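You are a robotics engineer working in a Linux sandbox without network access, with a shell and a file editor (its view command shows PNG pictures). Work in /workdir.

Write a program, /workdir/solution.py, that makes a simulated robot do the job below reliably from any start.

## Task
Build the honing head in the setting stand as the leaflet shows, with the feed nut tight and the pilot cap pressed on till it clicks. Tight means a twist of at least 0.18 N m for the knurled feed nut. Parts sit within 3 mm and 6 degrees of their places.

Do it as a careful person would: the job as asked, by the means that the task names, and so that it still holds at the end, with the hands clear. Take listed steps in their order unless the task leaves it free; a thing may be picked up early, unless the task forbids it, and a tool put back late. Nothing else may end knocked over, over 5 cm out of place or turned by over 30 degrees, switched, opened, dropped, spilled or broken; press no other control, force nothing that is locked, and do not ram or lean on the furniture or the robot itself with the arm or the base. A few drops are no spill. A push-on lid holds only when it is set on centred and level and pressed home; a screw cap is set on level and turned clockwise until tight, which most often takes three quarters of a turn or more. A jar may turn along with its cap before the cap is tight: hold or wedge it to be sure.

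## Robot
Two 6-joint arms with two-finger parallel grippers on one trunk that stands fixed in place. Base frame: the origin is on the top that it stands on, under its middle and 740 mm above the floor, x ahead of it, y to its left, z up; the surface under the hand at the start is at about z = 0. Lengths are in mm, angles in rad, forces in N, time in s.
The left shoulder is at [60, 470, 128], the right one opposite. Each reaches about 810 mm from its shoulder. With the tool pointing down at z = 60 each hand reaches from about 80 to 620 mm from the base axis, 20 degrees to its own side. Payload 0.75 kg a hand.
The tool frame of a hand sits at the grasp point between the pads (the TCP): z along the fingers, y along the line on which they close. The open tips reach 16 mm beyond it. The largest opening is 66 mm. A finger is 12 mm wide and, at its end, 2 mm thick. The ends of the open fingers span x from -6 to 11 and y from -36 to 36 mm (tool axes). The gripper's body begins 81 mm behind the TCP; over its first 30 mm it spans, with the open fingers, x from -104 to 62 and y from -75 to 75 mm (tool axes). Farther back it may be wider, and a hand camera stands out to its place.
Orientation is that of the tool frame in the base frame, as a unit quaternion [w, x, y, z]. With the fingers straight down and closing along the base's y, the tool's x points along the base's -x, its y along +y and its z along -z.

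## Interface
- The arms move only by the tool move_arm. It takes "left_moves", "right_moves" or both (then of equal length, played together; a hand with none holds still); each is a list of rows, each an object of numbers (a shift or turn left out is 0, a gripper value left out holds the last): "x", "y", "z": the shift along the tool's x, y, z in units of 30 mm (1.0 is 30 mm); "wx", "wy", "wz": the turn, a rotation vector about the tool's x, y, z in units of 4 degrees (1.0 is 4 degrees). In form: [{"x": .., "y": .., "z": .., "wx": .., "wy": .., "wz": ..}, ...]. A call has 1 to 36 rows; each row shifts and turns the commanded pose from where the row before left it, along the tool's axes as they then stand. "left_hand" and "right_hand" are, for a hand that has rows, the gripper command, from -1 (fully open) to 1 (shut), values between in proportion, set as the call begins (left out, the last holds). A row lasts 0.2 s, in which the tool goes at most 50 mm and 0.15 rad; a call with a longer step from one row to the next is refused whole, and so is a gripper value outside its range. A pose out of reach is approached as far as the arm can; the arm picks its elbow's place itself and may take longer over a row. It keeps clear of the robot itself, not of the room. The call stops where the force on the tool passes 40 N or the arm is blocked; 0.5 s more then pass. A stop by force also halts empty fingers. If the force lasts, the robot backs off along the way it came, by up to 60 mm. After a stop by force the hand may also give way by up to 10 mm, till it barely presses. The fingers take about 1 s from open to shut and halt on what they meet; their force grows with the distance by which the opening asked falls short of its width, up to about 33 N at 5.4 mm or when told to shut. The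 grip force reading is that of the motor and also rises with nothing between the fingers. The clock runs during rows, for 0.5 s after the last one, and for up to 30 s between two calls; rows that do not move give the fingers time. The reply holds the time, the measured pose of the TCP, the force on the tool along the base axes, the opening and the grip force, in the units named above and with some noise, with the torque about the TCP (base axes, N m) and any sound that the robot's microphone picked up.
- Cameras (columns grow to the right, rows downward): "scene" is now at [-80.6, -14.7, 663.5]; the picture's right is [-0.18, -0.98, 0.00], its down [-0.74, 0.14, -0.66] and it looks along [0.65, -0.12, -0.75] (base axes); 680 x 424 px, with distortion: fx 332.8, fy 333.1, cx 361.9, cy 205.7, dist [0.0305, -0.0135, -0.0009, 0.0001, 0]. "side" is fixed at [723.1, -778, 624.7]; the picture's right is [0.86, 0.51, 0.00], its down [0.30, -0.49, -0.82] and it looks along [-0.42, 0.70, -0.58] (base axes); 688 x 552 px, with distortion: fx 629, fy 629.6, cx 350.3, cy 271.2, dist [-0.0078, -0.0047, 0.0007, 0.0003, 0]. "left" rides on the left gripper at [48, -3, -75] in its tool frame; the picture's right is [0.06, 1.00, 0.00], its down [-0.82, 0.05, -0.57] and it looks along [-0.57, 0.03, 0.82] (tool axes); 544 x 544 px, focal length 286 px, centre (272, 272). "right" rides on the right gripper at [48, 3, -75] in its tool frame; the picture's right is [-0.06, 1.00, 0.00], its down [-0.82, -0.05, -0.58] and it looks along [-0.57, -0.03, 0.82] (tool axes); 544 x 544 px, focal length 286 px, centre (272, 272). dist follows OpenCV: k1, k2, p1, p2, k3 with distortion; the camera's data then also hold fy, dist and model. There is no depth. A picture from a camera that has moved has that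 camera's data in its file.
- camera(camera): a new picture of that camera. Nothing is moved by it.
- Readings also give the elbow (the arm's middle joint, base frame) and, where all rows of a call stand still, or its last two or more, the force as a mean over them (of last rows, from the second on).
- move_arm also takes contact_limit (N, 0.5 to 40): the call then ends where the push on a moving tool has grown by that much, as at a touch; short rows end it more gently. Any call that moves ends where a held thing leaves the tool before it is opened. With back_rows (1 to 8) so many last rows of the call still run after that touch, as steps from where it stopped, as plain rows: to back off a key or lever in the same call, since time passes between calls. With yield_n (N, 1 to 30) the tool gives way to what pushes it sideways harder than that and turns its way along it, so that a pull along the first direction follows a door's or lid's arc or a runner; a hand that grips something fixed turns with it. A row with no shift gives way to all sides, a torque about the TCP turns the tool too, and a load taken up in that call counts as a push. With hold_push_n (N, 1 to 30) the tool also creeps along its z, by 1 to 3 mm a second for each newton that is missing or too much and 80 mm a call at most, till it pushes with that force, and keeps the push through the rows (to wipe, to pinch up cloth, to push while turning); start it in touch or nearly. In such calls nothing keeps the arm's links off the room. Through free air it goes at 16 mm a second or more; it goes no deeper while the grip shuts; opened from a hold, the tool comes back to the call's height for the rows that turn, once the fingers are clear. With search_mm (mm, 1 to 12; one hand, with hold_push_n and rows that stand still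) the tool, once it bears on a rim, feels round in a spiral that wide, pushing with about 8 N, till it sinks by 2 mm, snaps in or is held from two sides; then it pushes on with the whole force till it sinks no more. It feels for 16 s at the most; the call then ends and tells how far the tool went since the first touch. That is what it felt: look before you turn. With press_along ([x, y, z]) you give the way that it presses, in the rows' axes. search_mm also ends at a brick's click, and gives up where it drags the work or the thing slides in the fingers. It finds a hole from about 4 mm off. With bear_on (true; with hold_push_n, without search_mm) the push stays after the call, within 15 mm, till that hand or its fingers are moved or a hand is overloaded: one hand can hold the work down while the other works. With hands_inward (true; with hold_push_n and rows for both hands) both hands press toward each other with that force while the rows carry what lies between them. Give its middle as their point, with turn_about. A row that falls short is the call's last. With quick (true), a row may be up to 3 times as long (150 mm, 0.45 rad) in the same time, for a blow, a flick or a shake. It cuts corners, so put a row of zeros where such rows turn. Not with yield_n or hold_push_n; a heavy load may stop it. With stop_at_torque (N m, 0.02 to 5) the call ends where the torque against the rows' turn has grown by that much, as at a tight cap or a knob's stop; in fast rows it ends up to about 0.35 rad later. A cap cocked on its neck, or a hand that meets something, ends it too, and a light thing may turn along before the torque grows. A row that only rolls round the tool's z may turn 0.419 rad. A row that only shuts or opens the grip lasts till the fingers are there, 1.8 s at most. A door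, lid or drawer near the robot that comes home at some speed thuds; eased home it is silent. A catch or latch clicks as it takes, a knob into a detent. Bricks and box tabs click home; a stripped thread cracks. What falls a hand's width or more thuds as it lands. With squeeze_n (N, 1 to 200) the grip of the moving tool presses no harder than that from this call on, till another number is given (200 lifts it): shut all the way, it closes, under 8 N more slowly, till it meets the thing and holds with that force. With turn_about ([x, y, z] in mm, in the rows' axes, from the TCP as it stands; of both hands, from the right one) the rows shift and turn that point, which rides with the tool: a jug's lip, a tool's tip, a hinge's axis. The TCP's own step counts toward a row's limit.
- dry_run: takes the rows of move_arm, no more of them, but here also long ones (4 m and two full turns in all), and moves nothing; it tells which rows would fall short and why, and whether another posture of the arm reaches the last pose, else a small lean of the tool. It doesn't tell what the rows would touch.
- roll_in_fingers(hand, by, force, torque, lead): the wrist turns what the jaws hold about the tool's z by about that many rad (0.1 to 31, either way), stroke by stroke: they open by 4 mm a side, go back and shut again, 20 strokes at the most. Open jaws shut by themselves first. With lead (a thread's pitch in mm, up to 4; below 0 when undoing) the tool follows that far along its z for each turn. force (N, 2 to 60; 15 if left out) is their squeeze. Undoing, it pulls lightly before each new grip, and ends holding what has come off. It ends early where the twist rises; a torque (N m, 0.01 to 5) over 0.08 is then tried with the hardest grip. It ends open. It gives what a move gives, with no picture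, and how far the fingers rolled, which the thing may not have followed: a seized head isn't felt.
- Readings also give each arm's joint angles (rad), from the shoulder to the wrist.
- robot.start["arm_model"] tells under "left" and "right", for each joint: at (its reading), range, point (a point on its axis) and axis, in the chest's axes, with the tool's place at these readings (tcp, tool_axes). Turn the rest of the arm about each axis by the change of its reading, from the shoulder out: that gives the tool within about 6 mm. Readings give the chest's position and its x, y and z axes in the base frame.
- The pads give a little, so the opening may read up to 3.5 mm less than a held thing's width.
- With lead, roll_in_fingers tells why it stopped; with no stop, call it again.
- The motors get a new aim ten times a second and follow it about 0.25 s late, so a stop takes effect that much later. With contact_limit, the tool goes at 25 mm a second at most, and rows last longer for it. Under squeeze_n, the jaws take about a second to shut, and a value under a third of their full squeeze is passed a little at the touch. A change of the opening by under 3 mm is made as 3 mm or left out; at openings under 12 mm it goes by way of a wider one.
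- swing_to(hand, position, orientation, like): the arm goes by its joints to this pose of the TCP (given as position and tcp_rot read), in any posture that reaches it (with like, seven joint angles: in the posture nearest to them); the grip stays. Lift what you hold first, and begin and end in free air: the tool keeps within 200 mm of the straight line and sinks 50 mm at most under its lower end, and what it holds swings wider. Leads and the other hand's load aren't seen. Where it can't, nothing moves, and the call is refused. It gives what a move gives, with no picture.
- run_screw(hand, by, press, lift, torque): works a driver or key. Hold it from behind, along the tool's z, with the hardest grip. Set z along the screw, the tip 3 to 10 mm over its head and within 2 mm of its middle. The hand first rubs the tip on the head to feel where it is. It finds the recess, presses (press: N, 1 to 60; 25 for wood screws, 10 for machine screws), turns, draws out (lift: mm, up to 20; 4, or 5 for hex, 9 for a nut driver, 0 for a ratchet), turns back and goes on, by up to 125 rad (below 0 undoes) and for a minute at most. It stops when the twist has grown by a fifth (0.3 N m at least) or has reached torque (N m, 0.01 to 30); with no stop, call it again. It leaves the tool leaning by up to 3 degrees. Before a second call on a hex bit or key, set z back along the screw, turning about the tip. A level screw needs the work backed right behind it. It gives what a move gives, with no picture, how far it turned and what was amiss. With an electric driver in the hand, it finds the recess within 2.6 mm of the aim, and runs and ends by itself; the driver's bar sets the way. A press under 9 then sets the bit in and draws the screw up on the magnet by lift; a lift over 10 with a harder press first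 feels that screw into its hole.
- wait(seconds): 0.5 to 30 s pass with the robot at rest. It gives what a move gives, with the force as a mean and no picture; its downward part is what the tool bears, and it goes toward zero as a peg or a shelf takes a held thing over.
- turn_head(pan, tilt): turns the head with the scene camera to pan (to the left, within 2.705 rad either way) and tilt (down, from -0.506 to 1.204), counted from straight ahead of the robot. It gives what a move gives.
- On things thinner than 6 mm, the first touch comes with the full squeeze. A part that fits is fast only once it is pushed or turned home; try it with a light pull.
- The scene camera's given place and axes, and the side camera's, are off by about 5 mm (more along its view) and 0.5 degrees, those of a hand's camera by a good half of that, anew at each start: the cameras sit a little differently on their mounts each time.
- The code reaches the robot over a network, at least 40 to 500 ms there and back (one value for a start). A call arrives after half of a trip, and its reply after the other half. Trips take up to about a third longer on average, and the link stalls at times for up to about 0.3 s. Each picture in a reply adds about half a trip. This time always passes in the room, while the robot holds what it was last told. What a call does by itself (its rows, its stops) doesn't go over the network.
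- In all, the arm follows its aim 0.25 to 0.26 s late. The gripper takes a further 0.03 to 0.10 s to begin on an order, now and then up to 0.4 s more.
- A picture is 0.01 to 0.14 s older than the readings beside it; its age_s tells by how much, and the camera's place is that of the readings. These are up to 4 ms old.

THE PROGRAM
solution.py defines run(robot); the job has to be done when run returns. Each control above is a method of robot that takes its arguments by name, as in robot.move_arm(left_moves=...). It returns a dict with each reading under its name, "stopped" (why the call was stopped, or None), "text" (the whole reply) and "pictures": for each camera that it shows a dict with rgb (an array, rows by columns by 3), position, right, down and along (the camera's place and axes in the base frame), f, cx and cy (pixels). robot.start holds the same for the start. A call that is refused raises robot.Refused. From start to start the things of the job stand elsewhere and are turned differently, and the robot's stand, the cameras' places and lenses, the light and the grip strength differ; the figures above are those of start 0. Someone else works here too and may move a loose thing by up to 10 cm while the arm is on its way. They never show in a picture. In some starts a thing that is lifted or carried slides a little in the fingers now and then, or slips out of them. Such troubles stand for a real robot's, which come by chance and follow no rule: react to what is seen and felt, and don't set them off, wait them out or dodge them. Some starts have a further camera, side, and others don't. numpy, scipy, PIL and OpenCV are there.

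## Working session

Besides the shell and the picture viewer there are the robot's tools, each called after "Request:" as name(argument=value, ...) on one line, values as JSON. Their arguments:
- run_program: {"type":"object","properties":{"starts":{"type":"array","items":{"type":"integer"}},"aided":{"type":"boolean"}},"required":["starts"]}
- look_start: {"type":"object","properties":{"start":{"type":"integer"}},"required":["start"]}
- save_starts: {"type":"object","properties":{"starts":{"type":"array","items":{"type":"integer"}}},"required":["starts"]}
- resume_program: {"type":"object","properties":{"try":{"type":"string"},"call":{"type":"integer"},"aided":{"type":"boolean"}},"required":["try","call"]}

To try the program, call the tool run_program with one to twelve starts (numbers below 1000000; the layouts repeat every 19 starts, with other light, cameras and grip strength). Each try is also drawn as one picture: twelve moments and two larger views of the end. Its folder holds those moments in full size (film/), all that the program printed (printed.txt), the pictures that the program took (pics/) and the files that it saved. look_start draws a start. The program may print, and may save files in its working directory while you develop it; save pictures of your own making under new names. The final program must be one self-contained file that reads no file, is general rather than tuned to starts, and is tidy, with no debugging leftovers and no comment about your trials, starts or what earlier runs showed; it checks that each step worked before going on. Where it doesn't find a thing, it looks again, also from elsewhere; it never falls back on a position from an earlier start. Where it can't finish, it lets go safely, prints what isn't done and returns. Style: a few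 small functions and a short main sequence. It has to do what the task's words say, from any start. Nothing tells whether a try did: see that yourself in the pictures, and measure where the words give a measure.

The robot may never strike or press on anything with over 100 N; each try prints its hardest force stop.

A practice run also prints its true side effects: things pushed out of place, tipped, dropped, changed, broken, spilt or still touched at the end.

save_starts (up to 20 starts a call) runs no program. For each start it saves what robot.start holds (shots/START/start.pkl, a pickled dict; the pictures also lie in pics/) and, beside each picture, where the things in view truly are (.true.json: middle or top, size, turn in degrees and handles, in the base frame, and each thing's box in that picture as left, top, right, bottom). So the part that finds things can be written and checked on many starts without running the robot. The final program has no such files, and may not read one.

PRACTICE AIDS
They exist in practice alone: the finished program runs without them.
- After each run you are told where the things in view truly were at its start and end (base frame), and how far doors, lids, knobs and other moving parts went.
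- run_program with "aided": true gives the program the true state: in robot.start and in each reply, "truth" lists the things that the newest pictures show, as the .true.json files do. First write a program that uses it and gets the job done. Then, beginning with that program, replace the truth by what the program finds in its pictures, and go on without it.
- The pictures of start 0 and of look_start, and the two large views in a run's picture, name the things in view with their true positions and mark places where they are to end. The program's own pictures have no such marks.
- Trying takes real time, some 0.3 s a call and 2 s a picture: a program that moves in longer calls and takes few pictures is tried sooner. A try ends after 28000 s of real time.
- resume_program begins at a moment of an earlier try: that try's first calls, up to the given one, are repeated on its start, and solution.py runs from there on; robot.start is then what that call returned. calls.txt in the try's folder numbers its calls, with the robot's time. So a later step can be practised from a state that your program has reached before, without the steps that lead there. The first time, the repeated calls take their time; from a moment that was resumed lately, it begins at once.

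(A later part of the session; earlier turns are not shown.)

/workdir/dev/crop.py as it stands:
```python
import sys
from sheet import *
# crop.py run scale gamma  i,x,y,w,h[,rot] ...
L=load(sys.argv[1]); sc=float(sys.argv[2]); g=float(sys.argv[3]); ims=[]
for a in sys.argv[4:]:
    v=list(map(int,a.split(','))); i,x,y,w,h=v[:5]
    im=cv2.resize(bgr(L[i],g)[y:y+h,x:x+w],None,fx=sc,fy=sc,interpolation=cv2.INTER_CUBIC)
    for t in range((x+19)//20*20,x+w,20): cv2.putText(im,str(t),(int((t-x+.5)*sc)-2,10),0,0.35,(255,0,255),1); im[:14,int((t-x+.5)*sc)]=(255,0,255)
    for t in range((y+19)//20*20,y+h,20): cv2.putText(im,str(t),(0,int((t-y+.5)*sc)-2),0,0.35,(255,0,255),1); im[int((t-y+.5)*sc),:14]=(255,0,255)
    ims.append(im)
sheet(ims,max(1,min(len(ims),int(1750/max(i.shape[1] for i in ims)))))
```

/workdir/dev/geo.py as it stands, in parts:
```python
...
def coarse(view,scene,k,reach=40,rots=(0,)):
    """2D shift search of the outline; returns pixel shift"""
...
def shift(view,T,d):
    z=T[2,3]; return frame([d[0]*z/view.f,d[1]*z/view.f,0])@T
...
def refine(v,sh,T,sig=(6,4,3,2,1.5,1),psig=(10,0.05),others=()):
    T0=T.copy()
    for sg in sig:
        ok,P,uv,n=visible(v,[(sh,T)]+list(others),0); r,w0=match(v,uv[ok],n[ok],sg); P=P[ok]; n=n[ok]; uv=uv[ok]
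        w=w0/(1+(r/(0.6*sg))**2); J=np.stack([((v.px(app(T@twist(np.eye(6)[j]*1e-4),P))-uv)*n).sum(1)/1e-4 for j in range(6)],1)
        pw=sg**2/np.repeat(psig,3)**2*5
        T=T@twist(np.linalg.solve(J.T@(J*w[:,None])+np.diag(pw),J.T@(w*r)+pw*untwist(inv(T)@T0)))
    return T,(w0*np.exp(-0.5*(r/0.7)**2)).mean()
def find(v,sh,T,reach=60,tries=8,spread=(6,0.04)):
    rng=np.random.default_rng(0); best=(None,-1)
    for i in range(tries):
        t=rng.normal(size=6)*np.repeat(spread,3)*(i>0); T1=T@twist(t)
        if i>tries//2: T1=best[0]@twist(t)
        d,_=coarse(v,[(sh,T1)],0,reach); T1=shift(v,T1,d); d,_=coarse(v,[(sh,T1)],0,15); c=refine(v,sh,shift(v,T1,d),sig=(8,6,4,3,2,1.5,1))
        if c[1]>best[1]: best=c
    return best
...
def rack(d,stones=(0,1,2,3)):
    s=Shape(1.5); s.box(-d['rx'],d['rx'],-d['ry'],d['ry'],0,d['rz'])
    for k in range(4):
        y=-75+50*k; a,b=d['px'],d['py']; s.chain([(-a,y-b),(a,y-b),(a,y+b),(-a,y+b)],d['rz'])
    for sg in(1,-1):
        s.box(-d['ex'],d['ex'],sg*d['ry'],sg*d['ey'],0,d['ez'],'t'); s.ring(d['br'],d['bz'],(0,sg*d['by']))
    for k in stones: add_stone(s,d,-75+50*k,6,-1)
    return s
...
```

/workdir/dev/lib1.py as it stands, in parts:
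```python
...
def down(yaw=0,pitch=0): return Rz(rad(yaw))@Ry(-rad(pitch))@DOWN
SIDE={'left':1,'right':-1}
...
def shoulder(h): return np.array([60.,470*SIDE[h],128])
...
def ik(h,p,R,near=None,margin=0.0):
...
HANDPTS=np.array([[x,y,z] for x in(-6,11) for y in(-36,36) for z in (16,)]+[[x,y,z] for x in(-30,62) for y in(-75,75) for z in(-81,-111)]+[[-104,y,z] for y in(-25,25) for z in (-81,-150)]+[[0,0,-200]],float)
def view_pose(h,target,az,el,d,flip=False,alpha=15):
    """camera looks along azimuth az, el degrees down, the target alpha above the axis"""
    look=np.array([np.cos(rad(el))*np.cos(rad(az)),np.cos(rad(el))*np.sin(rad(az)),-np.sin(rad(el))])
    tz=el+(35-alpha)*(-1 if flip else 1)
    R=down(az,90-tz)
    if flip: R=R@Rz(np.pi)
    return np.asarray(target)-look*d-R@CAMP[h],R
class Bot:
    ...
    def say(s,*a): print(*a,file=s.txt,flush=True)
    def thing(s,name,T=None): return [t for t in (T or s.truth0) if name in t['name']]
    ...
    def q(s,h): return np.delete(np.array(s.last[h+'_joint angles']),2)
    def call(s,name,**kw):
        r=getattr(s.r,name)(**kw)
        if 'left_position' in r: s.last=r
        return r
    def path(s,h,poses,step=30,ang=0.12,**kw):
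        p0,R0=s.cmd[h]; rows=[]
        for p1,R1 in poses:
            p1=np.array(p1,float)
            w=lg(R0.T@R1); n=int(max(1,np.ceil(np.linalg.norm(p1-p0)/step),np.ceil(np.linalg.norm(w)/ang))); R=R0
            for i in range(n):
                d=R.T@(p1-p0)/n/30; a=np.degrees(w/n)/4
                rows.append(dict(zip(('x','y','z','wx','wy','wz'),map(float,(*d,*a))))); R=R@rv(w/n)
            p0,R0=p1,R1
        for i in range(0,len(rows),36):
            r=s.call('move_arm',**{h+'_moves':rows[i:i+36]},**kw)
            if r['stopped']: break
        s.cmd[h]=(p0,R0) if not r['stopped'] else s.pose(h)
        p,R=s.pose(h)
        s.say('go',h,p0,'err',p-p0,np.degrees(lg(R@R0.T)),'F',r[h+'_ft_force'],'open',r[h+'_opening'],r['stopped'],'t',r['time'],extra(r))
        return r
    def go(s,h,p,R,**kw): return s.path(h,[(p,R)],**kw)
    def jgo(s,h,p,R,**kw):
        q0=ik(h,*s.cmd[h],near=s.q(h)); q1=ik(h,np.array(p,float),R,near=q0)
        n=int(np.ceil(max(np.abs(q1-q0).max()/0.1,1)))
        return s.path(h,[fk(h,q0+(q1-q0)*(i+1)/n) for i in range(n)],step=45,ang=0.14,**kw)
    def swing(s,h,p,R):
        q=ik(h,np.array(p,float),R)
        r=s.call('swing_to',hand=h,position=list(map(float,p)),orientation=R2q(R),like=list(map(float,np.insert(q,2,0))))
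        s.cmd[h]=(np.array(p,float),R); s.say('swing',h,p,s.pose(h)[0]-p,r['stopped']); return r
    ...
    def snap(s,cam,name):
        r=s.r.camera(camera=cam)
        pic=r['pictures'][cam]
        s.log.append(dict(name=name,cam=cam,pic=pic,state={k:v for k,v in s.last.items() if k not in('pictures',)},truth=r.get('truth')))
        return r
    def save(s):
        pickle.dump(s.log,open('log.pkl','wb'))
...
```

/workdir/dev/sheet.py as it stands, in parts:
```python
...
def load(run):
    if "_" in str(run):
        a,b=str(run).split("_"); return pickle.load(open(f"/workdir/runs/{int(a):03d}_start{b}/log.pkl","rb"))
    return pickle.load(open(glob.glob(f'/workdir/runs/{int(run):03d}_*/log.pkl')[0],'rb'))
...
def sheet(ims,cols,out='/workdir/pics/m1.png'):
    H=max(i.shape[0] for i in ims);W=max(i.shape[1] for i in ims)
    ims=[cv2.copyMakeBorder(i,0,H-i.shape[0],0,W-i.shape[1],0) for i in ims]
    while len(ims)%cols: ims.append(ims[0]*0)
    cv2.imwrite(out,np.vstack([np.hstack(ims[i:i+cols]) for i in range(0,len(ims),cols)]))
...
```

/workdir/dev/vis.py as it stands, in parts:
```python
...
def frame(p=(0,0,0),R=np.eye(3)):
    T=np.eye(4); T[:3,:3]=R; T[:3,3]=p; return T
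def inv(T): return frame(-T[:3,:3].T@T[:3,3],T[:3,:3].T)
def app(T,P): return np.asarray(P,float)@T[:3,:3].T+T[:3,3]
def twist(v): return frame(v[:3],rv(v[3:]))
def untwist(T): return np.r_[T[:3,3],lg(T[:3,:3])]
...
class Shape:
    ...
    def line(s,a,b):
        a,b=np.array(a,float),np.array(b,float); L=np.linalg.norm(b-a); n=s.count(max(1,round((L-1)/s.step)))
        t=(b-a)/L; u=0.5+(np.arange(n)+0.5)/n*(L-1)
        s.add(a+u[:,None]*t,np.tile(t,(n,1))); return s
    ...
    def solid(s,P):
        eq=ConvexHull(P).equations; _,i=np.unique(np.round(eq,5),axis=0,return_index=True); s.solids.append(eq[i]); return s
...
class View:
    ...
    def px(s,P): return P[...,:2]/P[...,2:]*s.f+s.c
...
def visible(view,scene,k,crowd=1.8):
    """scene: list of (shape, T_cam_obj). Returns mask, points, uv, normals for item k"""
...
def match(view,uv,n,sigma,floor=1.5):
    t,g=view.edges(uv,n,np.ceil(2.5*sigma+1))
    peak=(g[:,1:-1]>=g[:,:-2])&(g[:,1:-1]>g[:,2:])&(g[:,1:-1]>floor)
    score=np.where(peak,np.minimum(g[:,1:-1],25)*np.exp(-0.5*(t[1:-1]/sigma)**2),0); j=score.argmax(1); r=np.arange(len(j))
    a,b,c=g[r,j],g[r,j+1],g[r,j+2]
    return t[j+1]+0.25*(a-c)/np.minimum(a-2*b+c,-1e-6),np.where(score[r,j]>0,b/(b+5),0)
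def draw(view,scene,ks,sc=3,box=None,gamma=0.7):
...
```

View /workdir/pics/m1.png

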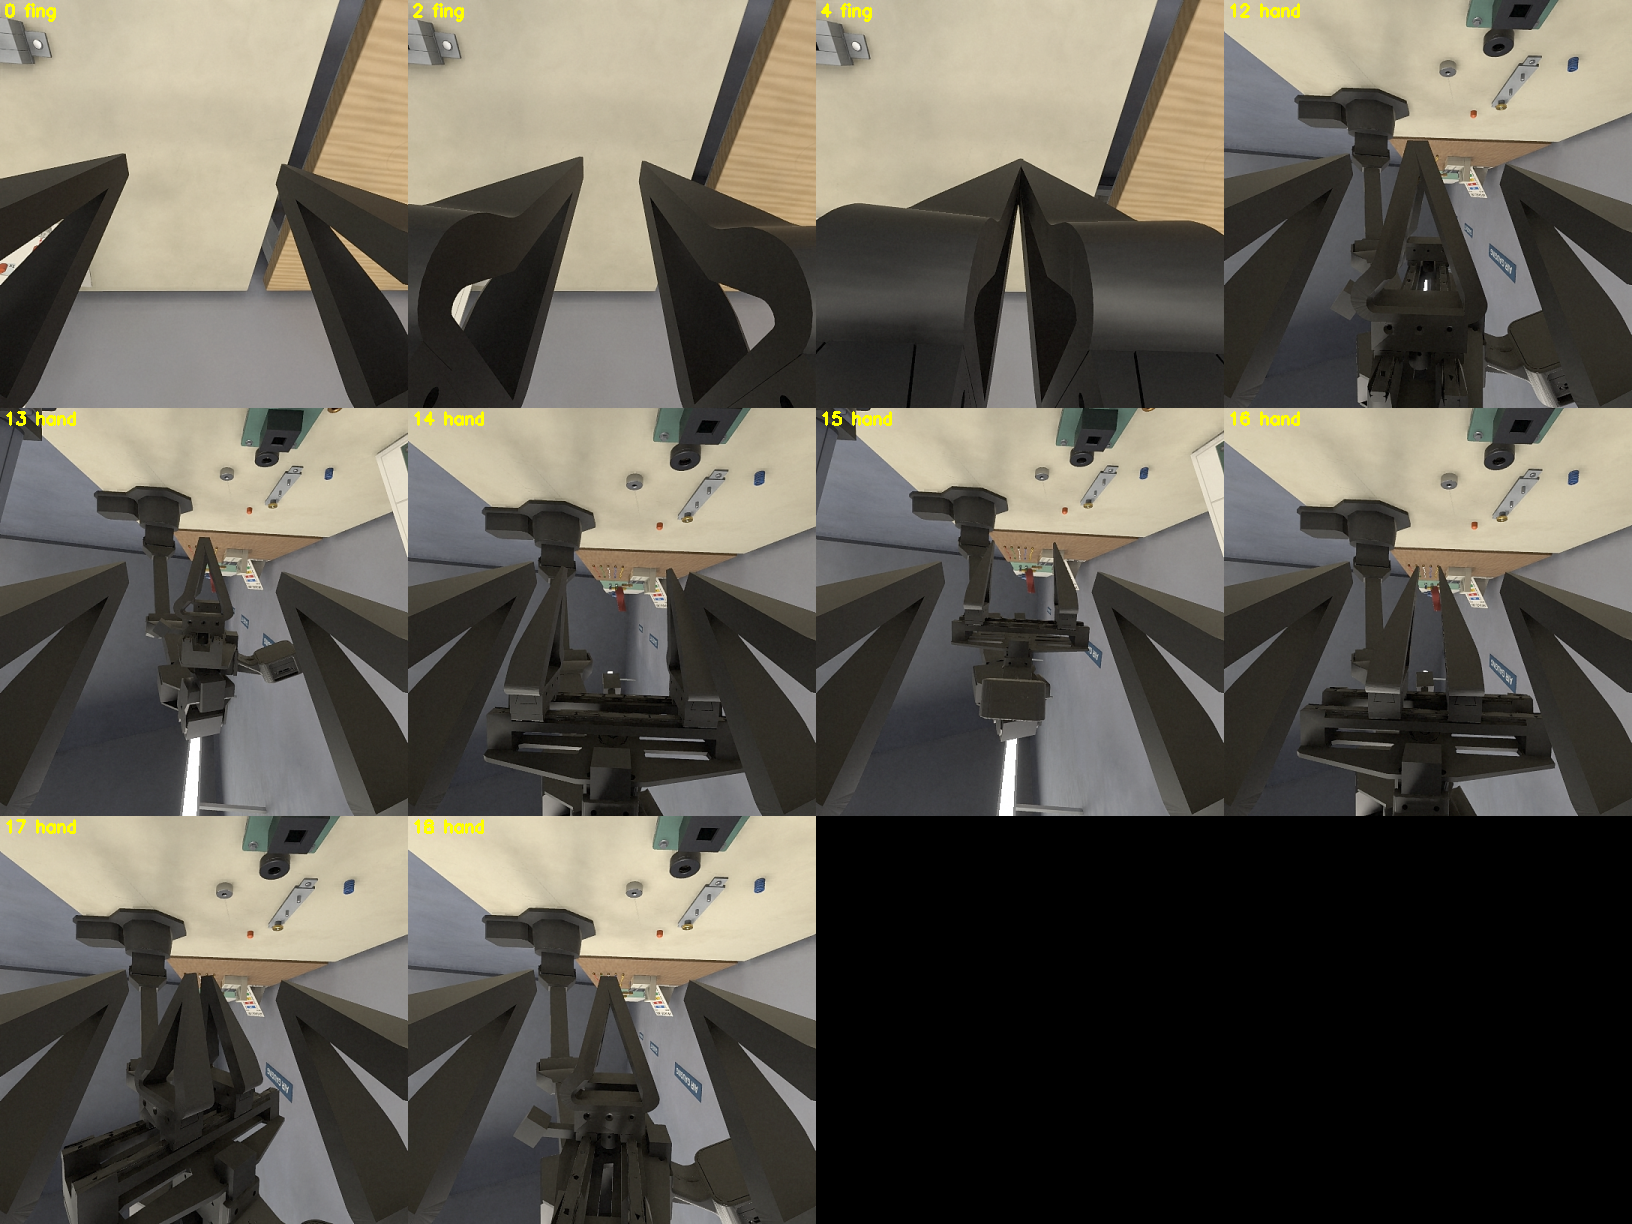

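```bash
cd /workdir/dev; python3 crop.py 6 3.3 0.5 18,190,200,160,240 16,190,195,160,240 2,160,195,200,160 3,190,195,160,160
```

```text
(no output)
```

View /workdir/pics/m1.png

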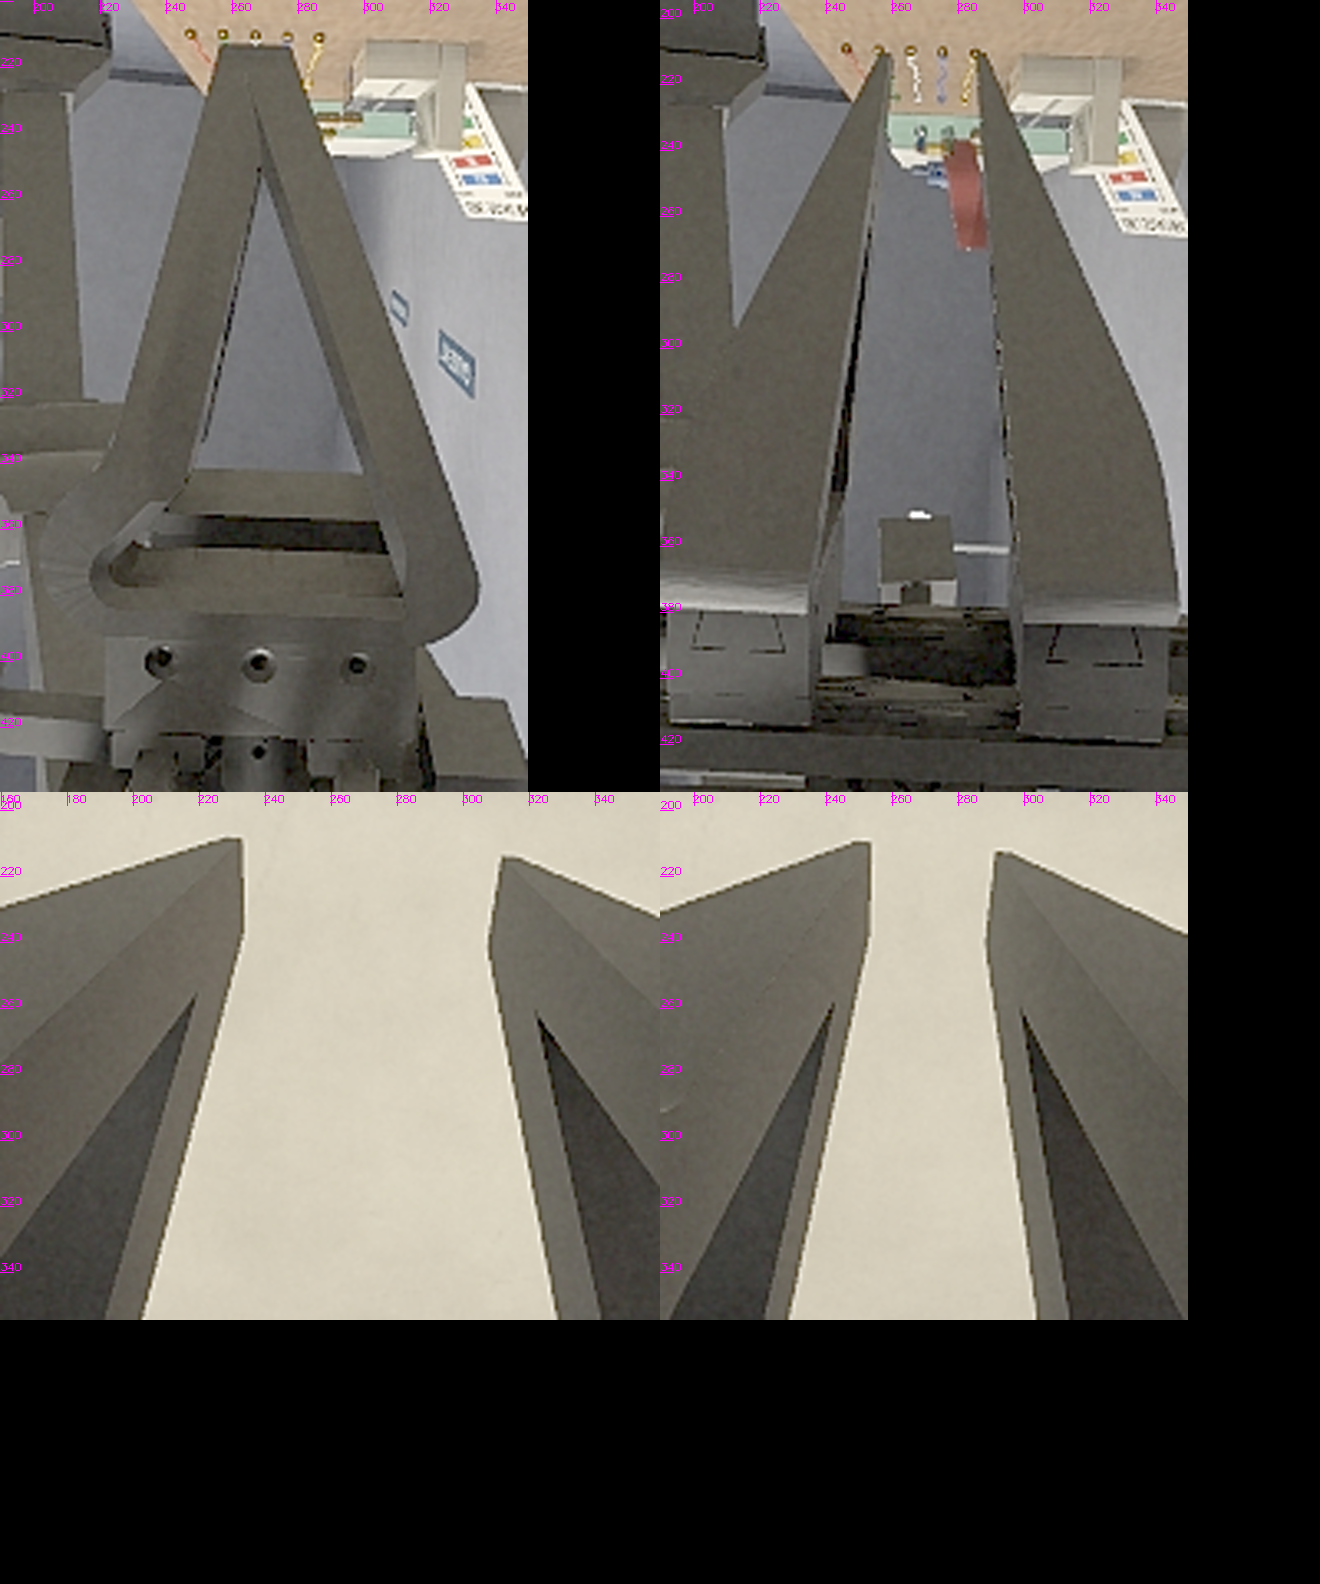

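```bash
cd /workdir/dev; cat >> geo.py <<'EOF'
def fingers(d,g):
    s=Shape(1.0)
    for sg in(1,-1):
        P=lambda x,y,z:np.array([x,sg*(g/2+y),z])
        fi,ni,no,fo=P(d['xa'],d['y0'],16),P(d['xb'],d['y0'],16),P(d['xb'],d['t'],16),P(d['xa'],d['t'],16)
        Fi,Ni,No,Fo=P(d['xA'],d['yi'],-24),P(d['xB'],d['yi'],-24),P(d['xB'],d['yo'],-24),P(d['xA'],d['yo'],-24)
        s.line(fi,ni).line(fi,Fi).line(no,No).line(ni,no).line(ni,Ni).line(fo,Fo).line(fo,no)
        s.solid([fi,ni,no,fo,Fi,Ni,No,Fo])
    return s
def q2R(q): return Rotation.from_quat([q[1],q[2],q[3],q[0]]).as_matrix()
def tool(st,h): return frame(st[h+'_position'],q2R(st[h+'_tcp_rot']))
EOF
cat > g6.py <<'EOF'
from geo import *
import pickle
from scipy.optimize import least_squares
d=dict(xa=-3,xb=7,y0=0,t=1.5,xA=-15,xB=19,yi=2.5,yo=14); keys=list(d)
G=[]  # groups: (views, openings, T_cam_tool prior, sigma)
for s in range(19):
    st=pickle.load(open(f'../shots/{s}/start.pkl','rb'))
    for h in('left','right'):
        v=View(st['pictures'][h]); T=inv(v.read)@tool(st,h); vs=[v]; gs=[st[h+'_opening']]
        if s==6:
            for e in load(6):
                if e['name']=='fing' and e['cam']==h and e['state'][h+'_opening']>5: vs.append(View(e['pic'])); gs.append(e['state'][h+'_opening'])
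        G.append([vs,gs,T,(2.,0.004)])
        if s in(0,1,2): print(untwist(inv(T)))
for e in load(6)[12:]:
    v=View(e['pic']); g=e['state']['right_opening']
    if g<20:
        T,sc=find(v,fingers(d,g),inv(v.read)@tool(e['state'],'right'),40,6,(3,0.02)); G.append([[v],[g],T,(10,0.05)])
X=[]
for vs,gs,T,_ in G:
    sft,_=coarse(vs[0],[(fingers(d,gs[0]),T)],0,20); X.append(shift(vs[0],T,sft*0.8))
for it,sg in enumerate((8,6,5,4,3,2,2,1.5,1,1,1)):
    N=len(keys)+6*len(G); H=np.zeros((N,N)); gg=np.zeros(N); rms=[]
    for gi,(vs,gs,T0,ps) in enumerate(G):
        T=X[gi]; o=len(keys)+6*gi
        for v,g in zip(vs,gs):
            Shape.replay=None; Shape.rec=[]; sh=fingers(d,g); rec=list(Shape.rec)
            ok,P,uv,n=visible(v,[(sh,T)],0); r,w=match(v,uv[ok],n[ok],sg,3); P=P[ok]; n=n[ok]; uv=uv[ok]; w=w/(1+(r/(0.5*sg))**2); J=np.zeros((len(r),N))
            for j,k in enumerate(keys):
                Shape.replay=iter(rec); J[:,j]=((v.px(app(T,fingers({**d,k:d[k]+0.01},g).pts[ok]))-uv)*n).sum(1)/0.01
            for j in range(6): J[:,o+j]=((v.px(app(T@twist(np.eye(6)[j]*1e-4),P))-uv)*n).sum(1)/1e-4
            H+=J.T@(J*w[:,None]); gg+=J.T@(w*r); rms.append(np.sqrt((w*r*r).sum()/w.sum()))
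        pw=1/np.repeat(ps,3)**2; H[o:o+6,o:o+6]+=np.diag(pw); gg[o:o+6]+=pw*untwist(inv(T)@T0)
    x=np.linalg.solve(H+np.eye(N)*1e-3,gg)
    for j,k in enumerate(keys): d[k]+=x[j]
    for gi in range(len(G)): X[gi]=X[gi]@twist(x[len(keys)+6*gi:][:6])
Shape.replay=None
print({k:round(float(v),2) for k,v in d.items()},np.array(rms))
C=np.array([untwist(inv(T)) for T in X[:38]]); C0=np.array([untwist(inv(g[2])) for g in G[:38]])
for i in(0,1): print('fit mean',C[i::2].mean(0),'sd',C[i::2].std(0)*[1,1,1,57,57,57],'given mean',C0[i::2].mean(0).round(4).tolist(),'sd',C0[i::2].std(0)*[1,1,1,57,57,57])
sheet([draw(G[i][0][j],[(fingers(d,G[i][1][j]),X[i])],[0],1.5,(100,180,440,380)) for i,j in((0,0),(12,3),(38,0),(39,0),(40,0))],3)
EOF
python3 g6.py
```

```text
[ 48.19  -2.53 -75.18  -0.49  -0.46   1.46]
[ 46.94   2.66 -75.5   -0.47  -0.5    1.58]
[ 47.17  -2.75 -75.47  -0.49  -0.46   1.46]
[ 47.92   2.35 -75.86  -0.47  -0.5    1.58]
[ 48.04  -2.28 -75.19  -0.49  -0.46   1.46]
[ 47.15   2.63 -75.49  -0.47  -0.5    1.58]
{'xa': -1.15, 'xb': 9.24, 'y0': 0.05, 't': 0.05, 'xA': -15.22, 'xB': 21.01, 'yi': 3.89, 'yo': 3.89} [0.2  0.22 0.22 0.21 0.15 0.16 0.26 0.15 0.25 0.16 0.16 0.18 0.2  0.21 0.37 0.34 0.28 0.22 0.24 0.24 0.39 0.32 0.26 0.28 0.16 0.31 0.21 0.23 0.18 0.2  0.16 0.17 0.18
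 0.22 0.29 0.25 0.34 0.25 0.17 0.13 0.23 0.24 0.25 0.14 0.19 0.18 0.22 0.25 0.59 0.75 0.13]
fit mean [ 47.63  -2.83 -75.47  -0.49  -0.46   1.45] sd [2.3  1.6  3.32 0.29 0.35 0.17] given mean [47.5658, -2.9138, -75.404, -0.4894, -0.4619, 1.4596] sd [0.36 0.42 0.16 0.09 0.08 0.07]
fit mean [ 47.46   3.58 -75.74  -0.47  -0.5    1.58] sd [1.92 2.12 2.9  0.22 0.27 0.16] given mean [47.655, 3.0237, -75.7373, -0.4686, -0.498, 1.5748] sd [0.37 0.43 0.17 0.07 0.06 0.05]
```

View /workdir/pics/m1.png

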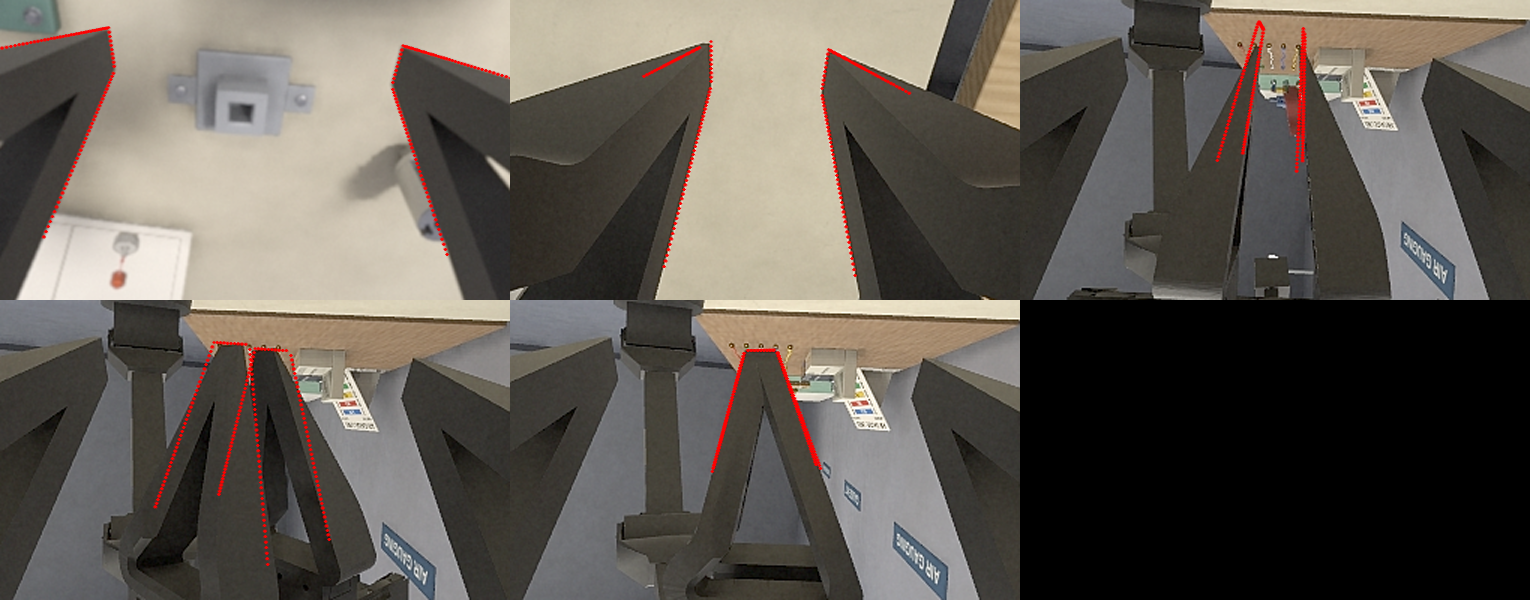

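```bash
cd /workdir/dev; sed -i 's/s.line(fi,ni).line(fi,Fi).line(no,No).line(ni,no).line(ni,Ni).line(fo,Fo).line(fo,no)/s.line(fi,ni).line(fi,Fi).line(no,No).line(ni,no)/' geo.py; sed -i 's/^d=dict.*/d=dict(xa=-1.2,xb=9.2,y0=0,t=1.3,xA=-15,xB=20,yi=3.9,yo=16); keys=[k for k in d if k!="t"]/; s/if g<20:/if g<2:/; s/,(39,0),(40,0))/,(12,1),(13,4))/' g6.py; python3 g6.py | tail -5 | cut -c1-330
```

```text
[ 47.15   2.63 -75.49  -0.47  -0.5    1.58]
{'xa': -0.95, 'xb': 9.04, 'y0': -0.02, 't': 1.3, 'xA': -15.36, 'xB': 16.91, 'yi': 3.97, 'yo': 19.5} [0.17 0.18 0.17 0.09 0.11 0.13 0.12 0.14 0.11 0.11 0.11 0.12 0.12 0.14 0.14 0.16 0.18 0.14 0.13 0.11 0.11 0.2  0.18 0.18 0.12 0.11 0.14 0.13 0.14 0.13 0.13 0.1  0.1
 0.16 0.1  0.1  0.12 0.09 0.12 0.12 0.14 0.1  0.16 0.13 0.14 0.11 0.11 0.12 0.09]
fit mean [ 47.65  -2.72 -74.92  -0.49  -0.46   1.46] sd [2.82 1.36 3.03 0.12 0.16 0.15] given mean [47.5658, -2.9138, -75.404, -0.4894, -0.4619, 1.4596] sd [0.36 0.42 0.16 0.09 0.08 0.07]
fit mean [ 47.56   3.3  -75.57  -0.47  -0.5    1.58] sd [2.3  1.99 2.73 0.11 0.12 0.15] given mean [47.655, 3.0237, -75.7373, -0.4686, -0.498, 1.5748] sd [0.37 0.43 0.17 0.07 0.06 0.05]
```

View /workdir/pics/m1.png

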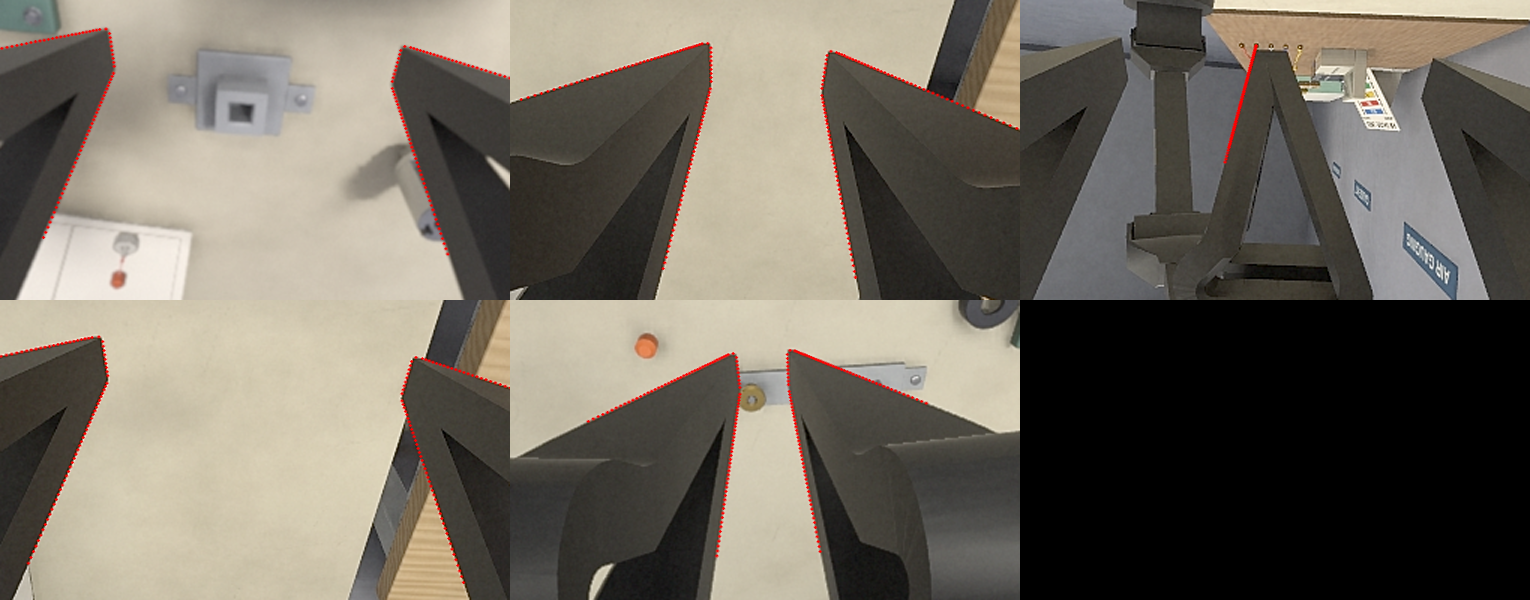

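```bash
cd /workdir
cat > dev/e5.py <<'EOF'
def run(robot):
    b=Bot(robot); rng=np.random.default_rng(1)
    st=b.thing('stone'); rack=np.mean([t['centre'] for t in st],0)*[1,1,0]
    stand=np.array([rack[0]+10,-100,0])
    b.log.append(dict(name='start',start={k:v for k,v in robot.start.items()},rack=rack,stand=stand))
    for h,o in (('right','left'),('left','right')):
        b.jgo(o,[300,430*SIDE[o],280],down(0))
        n=0
        while n<30:
            tg,name=(stand,'stand') if h=='right' or n%3==2 else (rack,'rack')
            a0=np.degrees(np.arctan2(*(tg-shoulder(h))[1::-1]))
            p,R=view_pose(h,tg+[0,0,25],a0+rng.uniform(-150,150),rng.uniform(35,90),rng.uniform(190,330),False,rng.uniform(10,22))
            q=ik(h,p,R,margin=0.1)
            if q is None or p[2]<105 or abs(q[3])>1.2 or abs(q[4])<0.3 or p[0]>rack[0]+130 or p[0]<120 or (p+HANDPTS@R.T)[:,2].min()<95: continue
            try:
                b.swing(h,p,R); b.call('wait',seconds=0.5); b.snap(h,name); n+=1
                if n%6==0:
                    for d in ([12,0,0],[0,0,0],[-12,0,0],[0,0,0],[0,0,15],[0,0,0]):
                        b.go(h,p+d,R); b.call('wait',seconds=0.5)
                        if not any(d): b.snap(h,name)
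            except Exception as e: b.say(repr(e))
    b.save()
EOF
cat dev/lib1.py dev/e5.py > solution.py
```

```text
(no output)
```

Request:
run_program(starts=[0,12], aided=true)

```text
start 0: the program ran to its end; ended at 349 s after 332 calls; force stops 0; side effects: none; picture: runs/007_start0/film.png
truly, at the start (base frame, mm): head body middle [505.0, 241.0, 78.0], turned 127.0 degrees; honing stone middle [340.0, 215.0, 37.0], turned 180.0 degrees; honing stone middle [340.0, 165.0, 37.0], turned 180.0 degrees; honing stone middle [340.0, 115.0, 37.0], turned 180.0 degrees; honing stone middle [340.0, 65.0, 37.0], turned 180.0 degrees; expander cone middle [523.0, -49.0, 25.0], turned -18.0 degrees; retaining cup middle [201.0, -192.0, 8.0], turned 164.0 degrees; feed spring middle [207.0, -298.0, 9.0], turned 45.0 degrees; thrust washer middle [450.0, -400.0, 21.0], turned -90.0 degrees; knurled feed nut middle [275.0, -502.0, 7.0], turned 81.0 degrees; pilot cap middle [533.0, -90.0, 9.0], turned 147.0 degrees; leaflet middle [688.0, -166.0, 133.0], turned -96.0 degrees
truly, at the end (base frame, mm): head body middle [505.0, 241.0, 78.0], turned 127.0 degrees; honing stone middle [340.0, 215.0, 37.0], turned 180.0 degrees; honing stone middle [340.0, 165.0, 37.0], turned 180.0 degrees; honing stone middle [340.0, 115.0, 37.0], turned 180.0 degrees; honing stone middle [340.0, 65.0, 37.0], turned 180.0 degrees; expander cone middle [523.0, -49.0, 25.0], turned -18.0 degrees; retaining cup middle [201.0, -192.0, 8.0], turned 164.0 degrees; feed spring middle [207.0, -298.0, 9.0], turned 45.0 degrees; thrust washer middle [450.0, -400.0, 21.0], turned -90.0 degrees; knurled feed nut middle [275.0, -502.0, 7.0], turned 81.0 degrees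; pilot cap middle [533.0, -90.0, 9.0], turned 147.0 degrees; leaflet middle [688.0, -166.0, 133.0], turned -96.0 degrees

start 12: the program ran to its end; ended at 481 s after 332 calls; force stops 0; side effects: none; picture: runs/007_start12/film.png
truly, at the start (base frame, mm): head body middle [58.0, 144.0, 78.0], turned 57.0 degrees; honing stone middle [240.0, 215.0, 37.0], turned -180.0 degrees; honing stone middle [240.0, 165.0, 37.0], turned -180.0 degrees; honing stone middle [240.0, 115.0, 37.0], turned -180.0 degrees; honing stone middle [240.0, 65.0, 37.0], turned -180.0 degrees; expander cone middle [432.0, -122.0, 25.0], turned 4.0 degrees; retaining cup middle [66.0, -274.0, 8.0], turned 7.0 degrees; feed spring middle [324.0, -206.0, 9.0], turned -47.0 degrees; thrust washer middle [348.0, -345.0, 17.0], turned -85.0 degrees; knurled feed nut middle [429.0, -251.0, 7.0], turned -113.0 degrees; pilot cap middle [234.0, -255.0, 9.0], turned 16.0 degrees; leaflet middle [612.0, -4.0, 133.0], turned -89.0 degrees
truly, at the end (base frame, mm): head body middle [58.0, 144.0, 78.0], turned 57.0 degrees; honing stone middle [240.0, 215.0, 37.0], turned -180.0 degrees; honing stone middle [240.0, 165.0, 37.0], turned -180.0 degrees; honing stone middle [240.0, 115.0, 37.0], turned -180.0 degrees; honing stone middle [240.0, 65.0, 37.0], turned -180.0 degrees; expander cone middle [432.0, -122.0, 25.0], turned 4.0 degrees; retaining cup middle [66.0, -274.0, 8.0], turned 7.0 degrees; feed spring middle [324.0, -206.0, 9.0], turned -47.0 degrees; thrust washer middle [348.0, -345.0, 17.0], turned -85.0 degrees; knurled feed nut middle [429.0, -251.0, 7.0], turned -113.0 degrees; pilot cap middle [234.0, -255.0, 9.0], turned 16.0 degrees; leaflet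 middle [612.0, -4.0, 133.0], turned -89.0 degrees
```

```bash
cd /workdir/dev; cat >> geo.py <<'EOF'
DS=dict(b=24,z0=12,z1=38,s=9.8,px=50,py=60,zb=-2,r=3,wr=6,wz=13.2,wx=37,wy=47)
DR=dict(rx=20,ry=100,rz=26,px=7,py=7,ex=11.8,ey=122.6,ez=3.5,br=4.2,bz=6.7,by=112,x0=-5.8,x1=-2.85,x2=0.14,x3=5.65,w=5.9,n=3.4,m=3.5,H=62,za=50.7)
DF=dict(xa=-0.95,xb=9.04,y0=0,t=1.3,xA=-15.36,xB=16.91,yi=3.97,yo=19.5)
DB=dict(t=8,zf=26,rf=21,zs=32.5,R=21,Rt=20.2,zt=86,n=3.83,w=6.3,a=11.6,b=15.25,bore=9.65,r1=3.8,z1=121.5,r2=3.9,z2=136.5,r3=3,z3=156)
def mount(st,h):
    v=View(st['pictures'][h]); T=inv(v.read)@tool(st,h); sh=fingers(DF,st[h+'_opening']); d,_=coarse(v,[(sh,T)],0,20)
    T1,sc=refine(v,sh,shift(v,T,d*0.8),psig=(6,0.006),sig=(8,6,4,3,2,1.5,1,1)); return inv(T),inv(T1)
EOF
cat > k1.py <<'EOF'
from geo import *
import pickle,sys
import lib1
L=load(sys.argv[1]); S=L[0]; st=S['start']; out=[]
M={h:mount(st,h) for h in('left','right')}; SH=dict(stand=stand(DS),rack=rack(DR)); F=fingers(DF,66)
err={h:np.eye(4) for h in M}
for e in L[1:]:
    h=e['cam']; v=View(e['pic']); W=frame(S[e['name']]); Tr=v.read@inv(M[h][0])
    guess=frame(Tr[:3,3]+err[h][:3,3],err[h][:3,:3]@Tr[:3,:3])@M[h][1]
    T,sc=find(v,SH[e['name']],inv(guess)@W,40,1)
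    if sc<0.55: T,sc=find(v,SH[e['name']],inv(guess)@W,50,10)
    T,sc=refine(v,SH[e['name']],T,(1.5,1,1),others=[(F,inv(M[h][1]))])
    Tt=W@inv(T)@inv(M[h][1])
    if sc>0.5: err[h]=frame(Tt[:3,3]-Tr[:3,3],Tt[:3,:3]@Tr[:3,:3].T)
    out.append(dict(h=h,name=e['name'],Tr=Tr,Tt=Tt,sc=sc,q=np.delete(e['state'][h+'_joint angles'],2),F=e['state'][h+'_ft_force']))
pickle.dump(out,open(f'/workdir/dev/kin_{sys.argv[1]}.pkl','wb'))
print(np.array([o['sc'] for o in out]))
EOF
export OMP_NUM_THREADS=1; (python3 k1.py 7_0 & python3 k1.py 7_12; wait) 
cat > k2.py <<'EOF'
import pickle,sys
from lib1 import *
for o in pickle.load(open('kin_7_0.pkl','rb'))[:32]:
    h=o['h']; qr=ik(h,o['Tr'][:3,3],o['Tr'][:3,:3],o['q']); qt=ik(h,o['Tt'][:3,3],o['Tt'][:3,:3],o['q'])
    if qt is None or qr is None or o['sc']<0.5: continue
    print(h[0],o['name'],qr,np.degrees(qt-qr),(o['Tt']-o['Tr'])[:3,3].round(1))
EOF
python3 k2.py
```

```text
[0.63 0.65 0.64 0.64 0.49 0.61 0.6  0.46 0.46 0.61 0.62 0.61 0.57 0.59 0.63 0.63 0.63 0.63 0.6  0.59 0.62 0.71 0.64 0.64 0.64 0.65 0.62 0.63 0.57 0.62 0.58 0.6  0.62
 0.63 0.62 0.62 0.65 0.6  0.64 0.61 0.61 0.52 0.55 0.51 0.52 0.66 0.51 0.63 0.6  0.62 0.64 0.66 0.65 0.64 0.56 0.56 0.64 0.63 0.59 0.63 0.64 0.63 0.63 0.58 0.58 0.6
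 0.6  0.71 0.62 0.61 0.61 0.67 0.57 0.63 0.66 0.67 0.55 0.63 0.64 0.67 0.67 0.65 0.55 0.66 0.65 0.58 0.66 0.67 0.68 0.65]
[0.65 0.67 0.62 0.6  0.5  0.66 0.65 0.67 0.67 0.57 0.62 0.58 0.57 0.5  0.68 0.67 0.68 0.67 0.64 0.7  0.53 0.69 0.58 0.59 0.6  0.62 0.59 0.48 0.54 0.48 0.47 0.6  0.64
 0.66 0.65 0.65 0.61 0.62 0.66 0.64 0.61 0.63 0.65 0.66 0.63 0.48 0.47 0.51 0.47 0.49 0.5  0.52 0.51 0.51 0.54 0.48 0.48 0.49 0.49 0.57 0.6  0.57 0.58 0.44 0.49 0.49
 0.44 0.51 0.52 0.52 0.48 0.48 0.47 0.59 0.49 0.54 0.5  0.58 0.56 0.59 0.57 0.5  0.49 0.48 0.49 0.47 0.53 0.55 0.53 0.53]
r stand [ 0.9   0.67  0.86 -0.01  1.83 -0.05] [ 1.87 -4.79  8.79  1.77 -5.81  0.47] [-24.1   4.5  -3.4]
r stand [ 1.18  0.19  1.4  -0.19  1.52  1.27] [ 3.41 -2.41  3.86  0.91 -2.61  2.3 ] [-28.4   4.2  -3.5]
r stand [ 0.58 -0.39  2.3   0.48  0.78 -0.86] [ 3.55 -5.03  4.1  -1.38 -2.92  3.94] [-21.6   0.7   2.5]
r stand [0.87 0.44 1.18 0.11 1.64 0.85] [ 1.7  -4.06  6.95  1.93 -5.06 -0.17] [-23.2   3.5  -2.8]
r stand [ 1.08  0.56  1.07 -0.16  1.63  2.09] [ 2.14 -3.28  5.91  1.82 -3.9   1.16] [-25.5   3.2  -3.4]
r stand [ 0.53  0.39  1.32  0.45  1.53 -1.72] [ 1.36 -5.16  8.    1.65 -5.49 -1.55] [-22.6   3.8   1.1]
r stand [ 0.52  0.39  1.32  0.45  1.53 -1.73] [ 1.33 -5.2   8.05  1.63 -5.54 -1.57] [-22.5   3.7   1. ]
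r stand [ 0.53  0.37  1.33  0.45  1.52 -1.73] [ 1.4  -5.2   7.91  1.58 -5.45 -1.47] [-22.7   3.6   1.2]
r stand [ 0.53  0.37  1.31  0.45  1.53 -1.72] [ 1.4  -5.24  7.96  1.56 -5.44 -1.46] [-22.8   3.7   1.4]
r stand [ 0.9   0.44  1.08 -0.08  1.57 -2.42] [ 2.52 -5.12  8.41  0.8  -5.55  1.3 ] [-27.6   3.7  -1.6]
r stand [0.73 0.38 1.24 0.38 1.55 1.58] [ 1.37 -4.28  7.07  1.94 -4.97 -1.26] [-21.6   2.8  -0.5]
r stand [ 0.89  0.39  1.09 -0.02  1.71 -0.66] [ 3.38 -3.86  5.58  0.   -3.24  2.  ] [-28.1   7.3   1.6]
r stand [ 0.99  0.64  0.81 -0.02  1.74  2.49] [ 1.96 -5.22  9.42  1.62 -6.06  0.62] [-25.5   2.7  -2.4]
r stand [ 0.72  0.56  0.93  0.17  1.76 -1.93] [ 1.82 -5.82  9.89  1.29 -6.45 -0.42] [-24.9   4.6  -1. ]
r stand [ 0.71  0.57  0.93  0.18  1.75 -1.95] [ 1.86 -5.8   9.7   1.22 -6.27 -0.37] [-25.    4.9  -0.1]
r stand [ 0.72  0.54  0.95  0.18  1.75 -1.94] [ 1.92 -5.82  9.79  1.23 -6.43 -0.28] [-25.4   4.9  -0.9]
r stand [ 0.72  0.55  0.93  0.18  1.75 -1.94] [ 1.86 -5.85  9.81  1.23 -6.36 -0.37] [-25.1   4.6  -0.4]
r stand [0.88 0.41 1.05 0.1  1.68 1.82] [ 1.67 -4.41  7.2   1.83 -4.73 -0.  ] [-23.4   2.8  -1.1]
r stand [0.84 0.41 1.3  0.23 1.47 1.52] [ 1.67 -3.68  6.1   1.86 -4.49 -0.27] [-22.4   3.4  -0.5]
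r stand [ 0.96  0.41  0.96 -0.2   1.75 -1.83] [ 0.86 -6.46 12.13  3.55 -8.24  1.  ] [-23.7  -1.7 -12.8]
r stand [ 1.49  0.35  1.51 -0.64  1.49  1.89] [ 3.08 -0.43  1.06  2.26 -0.12  1.39] [-28.5   2.1  -6.1]
r stand [ 0.64  0.61  1.03  0.34  1.7  -2.01] [ 1.41 -5.33  9.23  1.61 -6.13 -1.51] [-23.1   4.4  -0.1]
r stand [ 1.06  0.46  1.26 -0.29  1.5  -1.42] [ 2.66 -2.95  5.27  1.32 -3.29  1.82] [-27.2   4.6  -4.2]
r stand [ 1.06  0.46  1.26 -0.29  1.5  -1.42] [ 2.63 -3.01  5.27  1.36 -3.26  1.8 ] [-27.2   4.6  -3.8]
r stand [ 1.07  0.44  1.28 -0.3   1.49 -1.41] [ 2.63 -2.82  4.97  1.39 -3.08  1.78] [-26.9   4.6  -4.1]
r stand [ 1.07  0.44  1.26 -0.3   1.5  -1.42] [ 2.62 -2.9   5.14  1.29 -3.2   1.76] [-26.8   4.5  -4.2]
r stand [ 0.97  0.63  0.63 -0.14  2.03 -0.91] [  1.04  -8.84  16.79   3.61 -10.85   0.98] [-23.3  -1.  -10.7]
r stand [ 1.27 -0.04  2.14 -0.68  0.79  1.34] [ 4.28 -1.27  2.05  0.06  0.19  3.6 ] [-27.5   2.3  -3.6]
```

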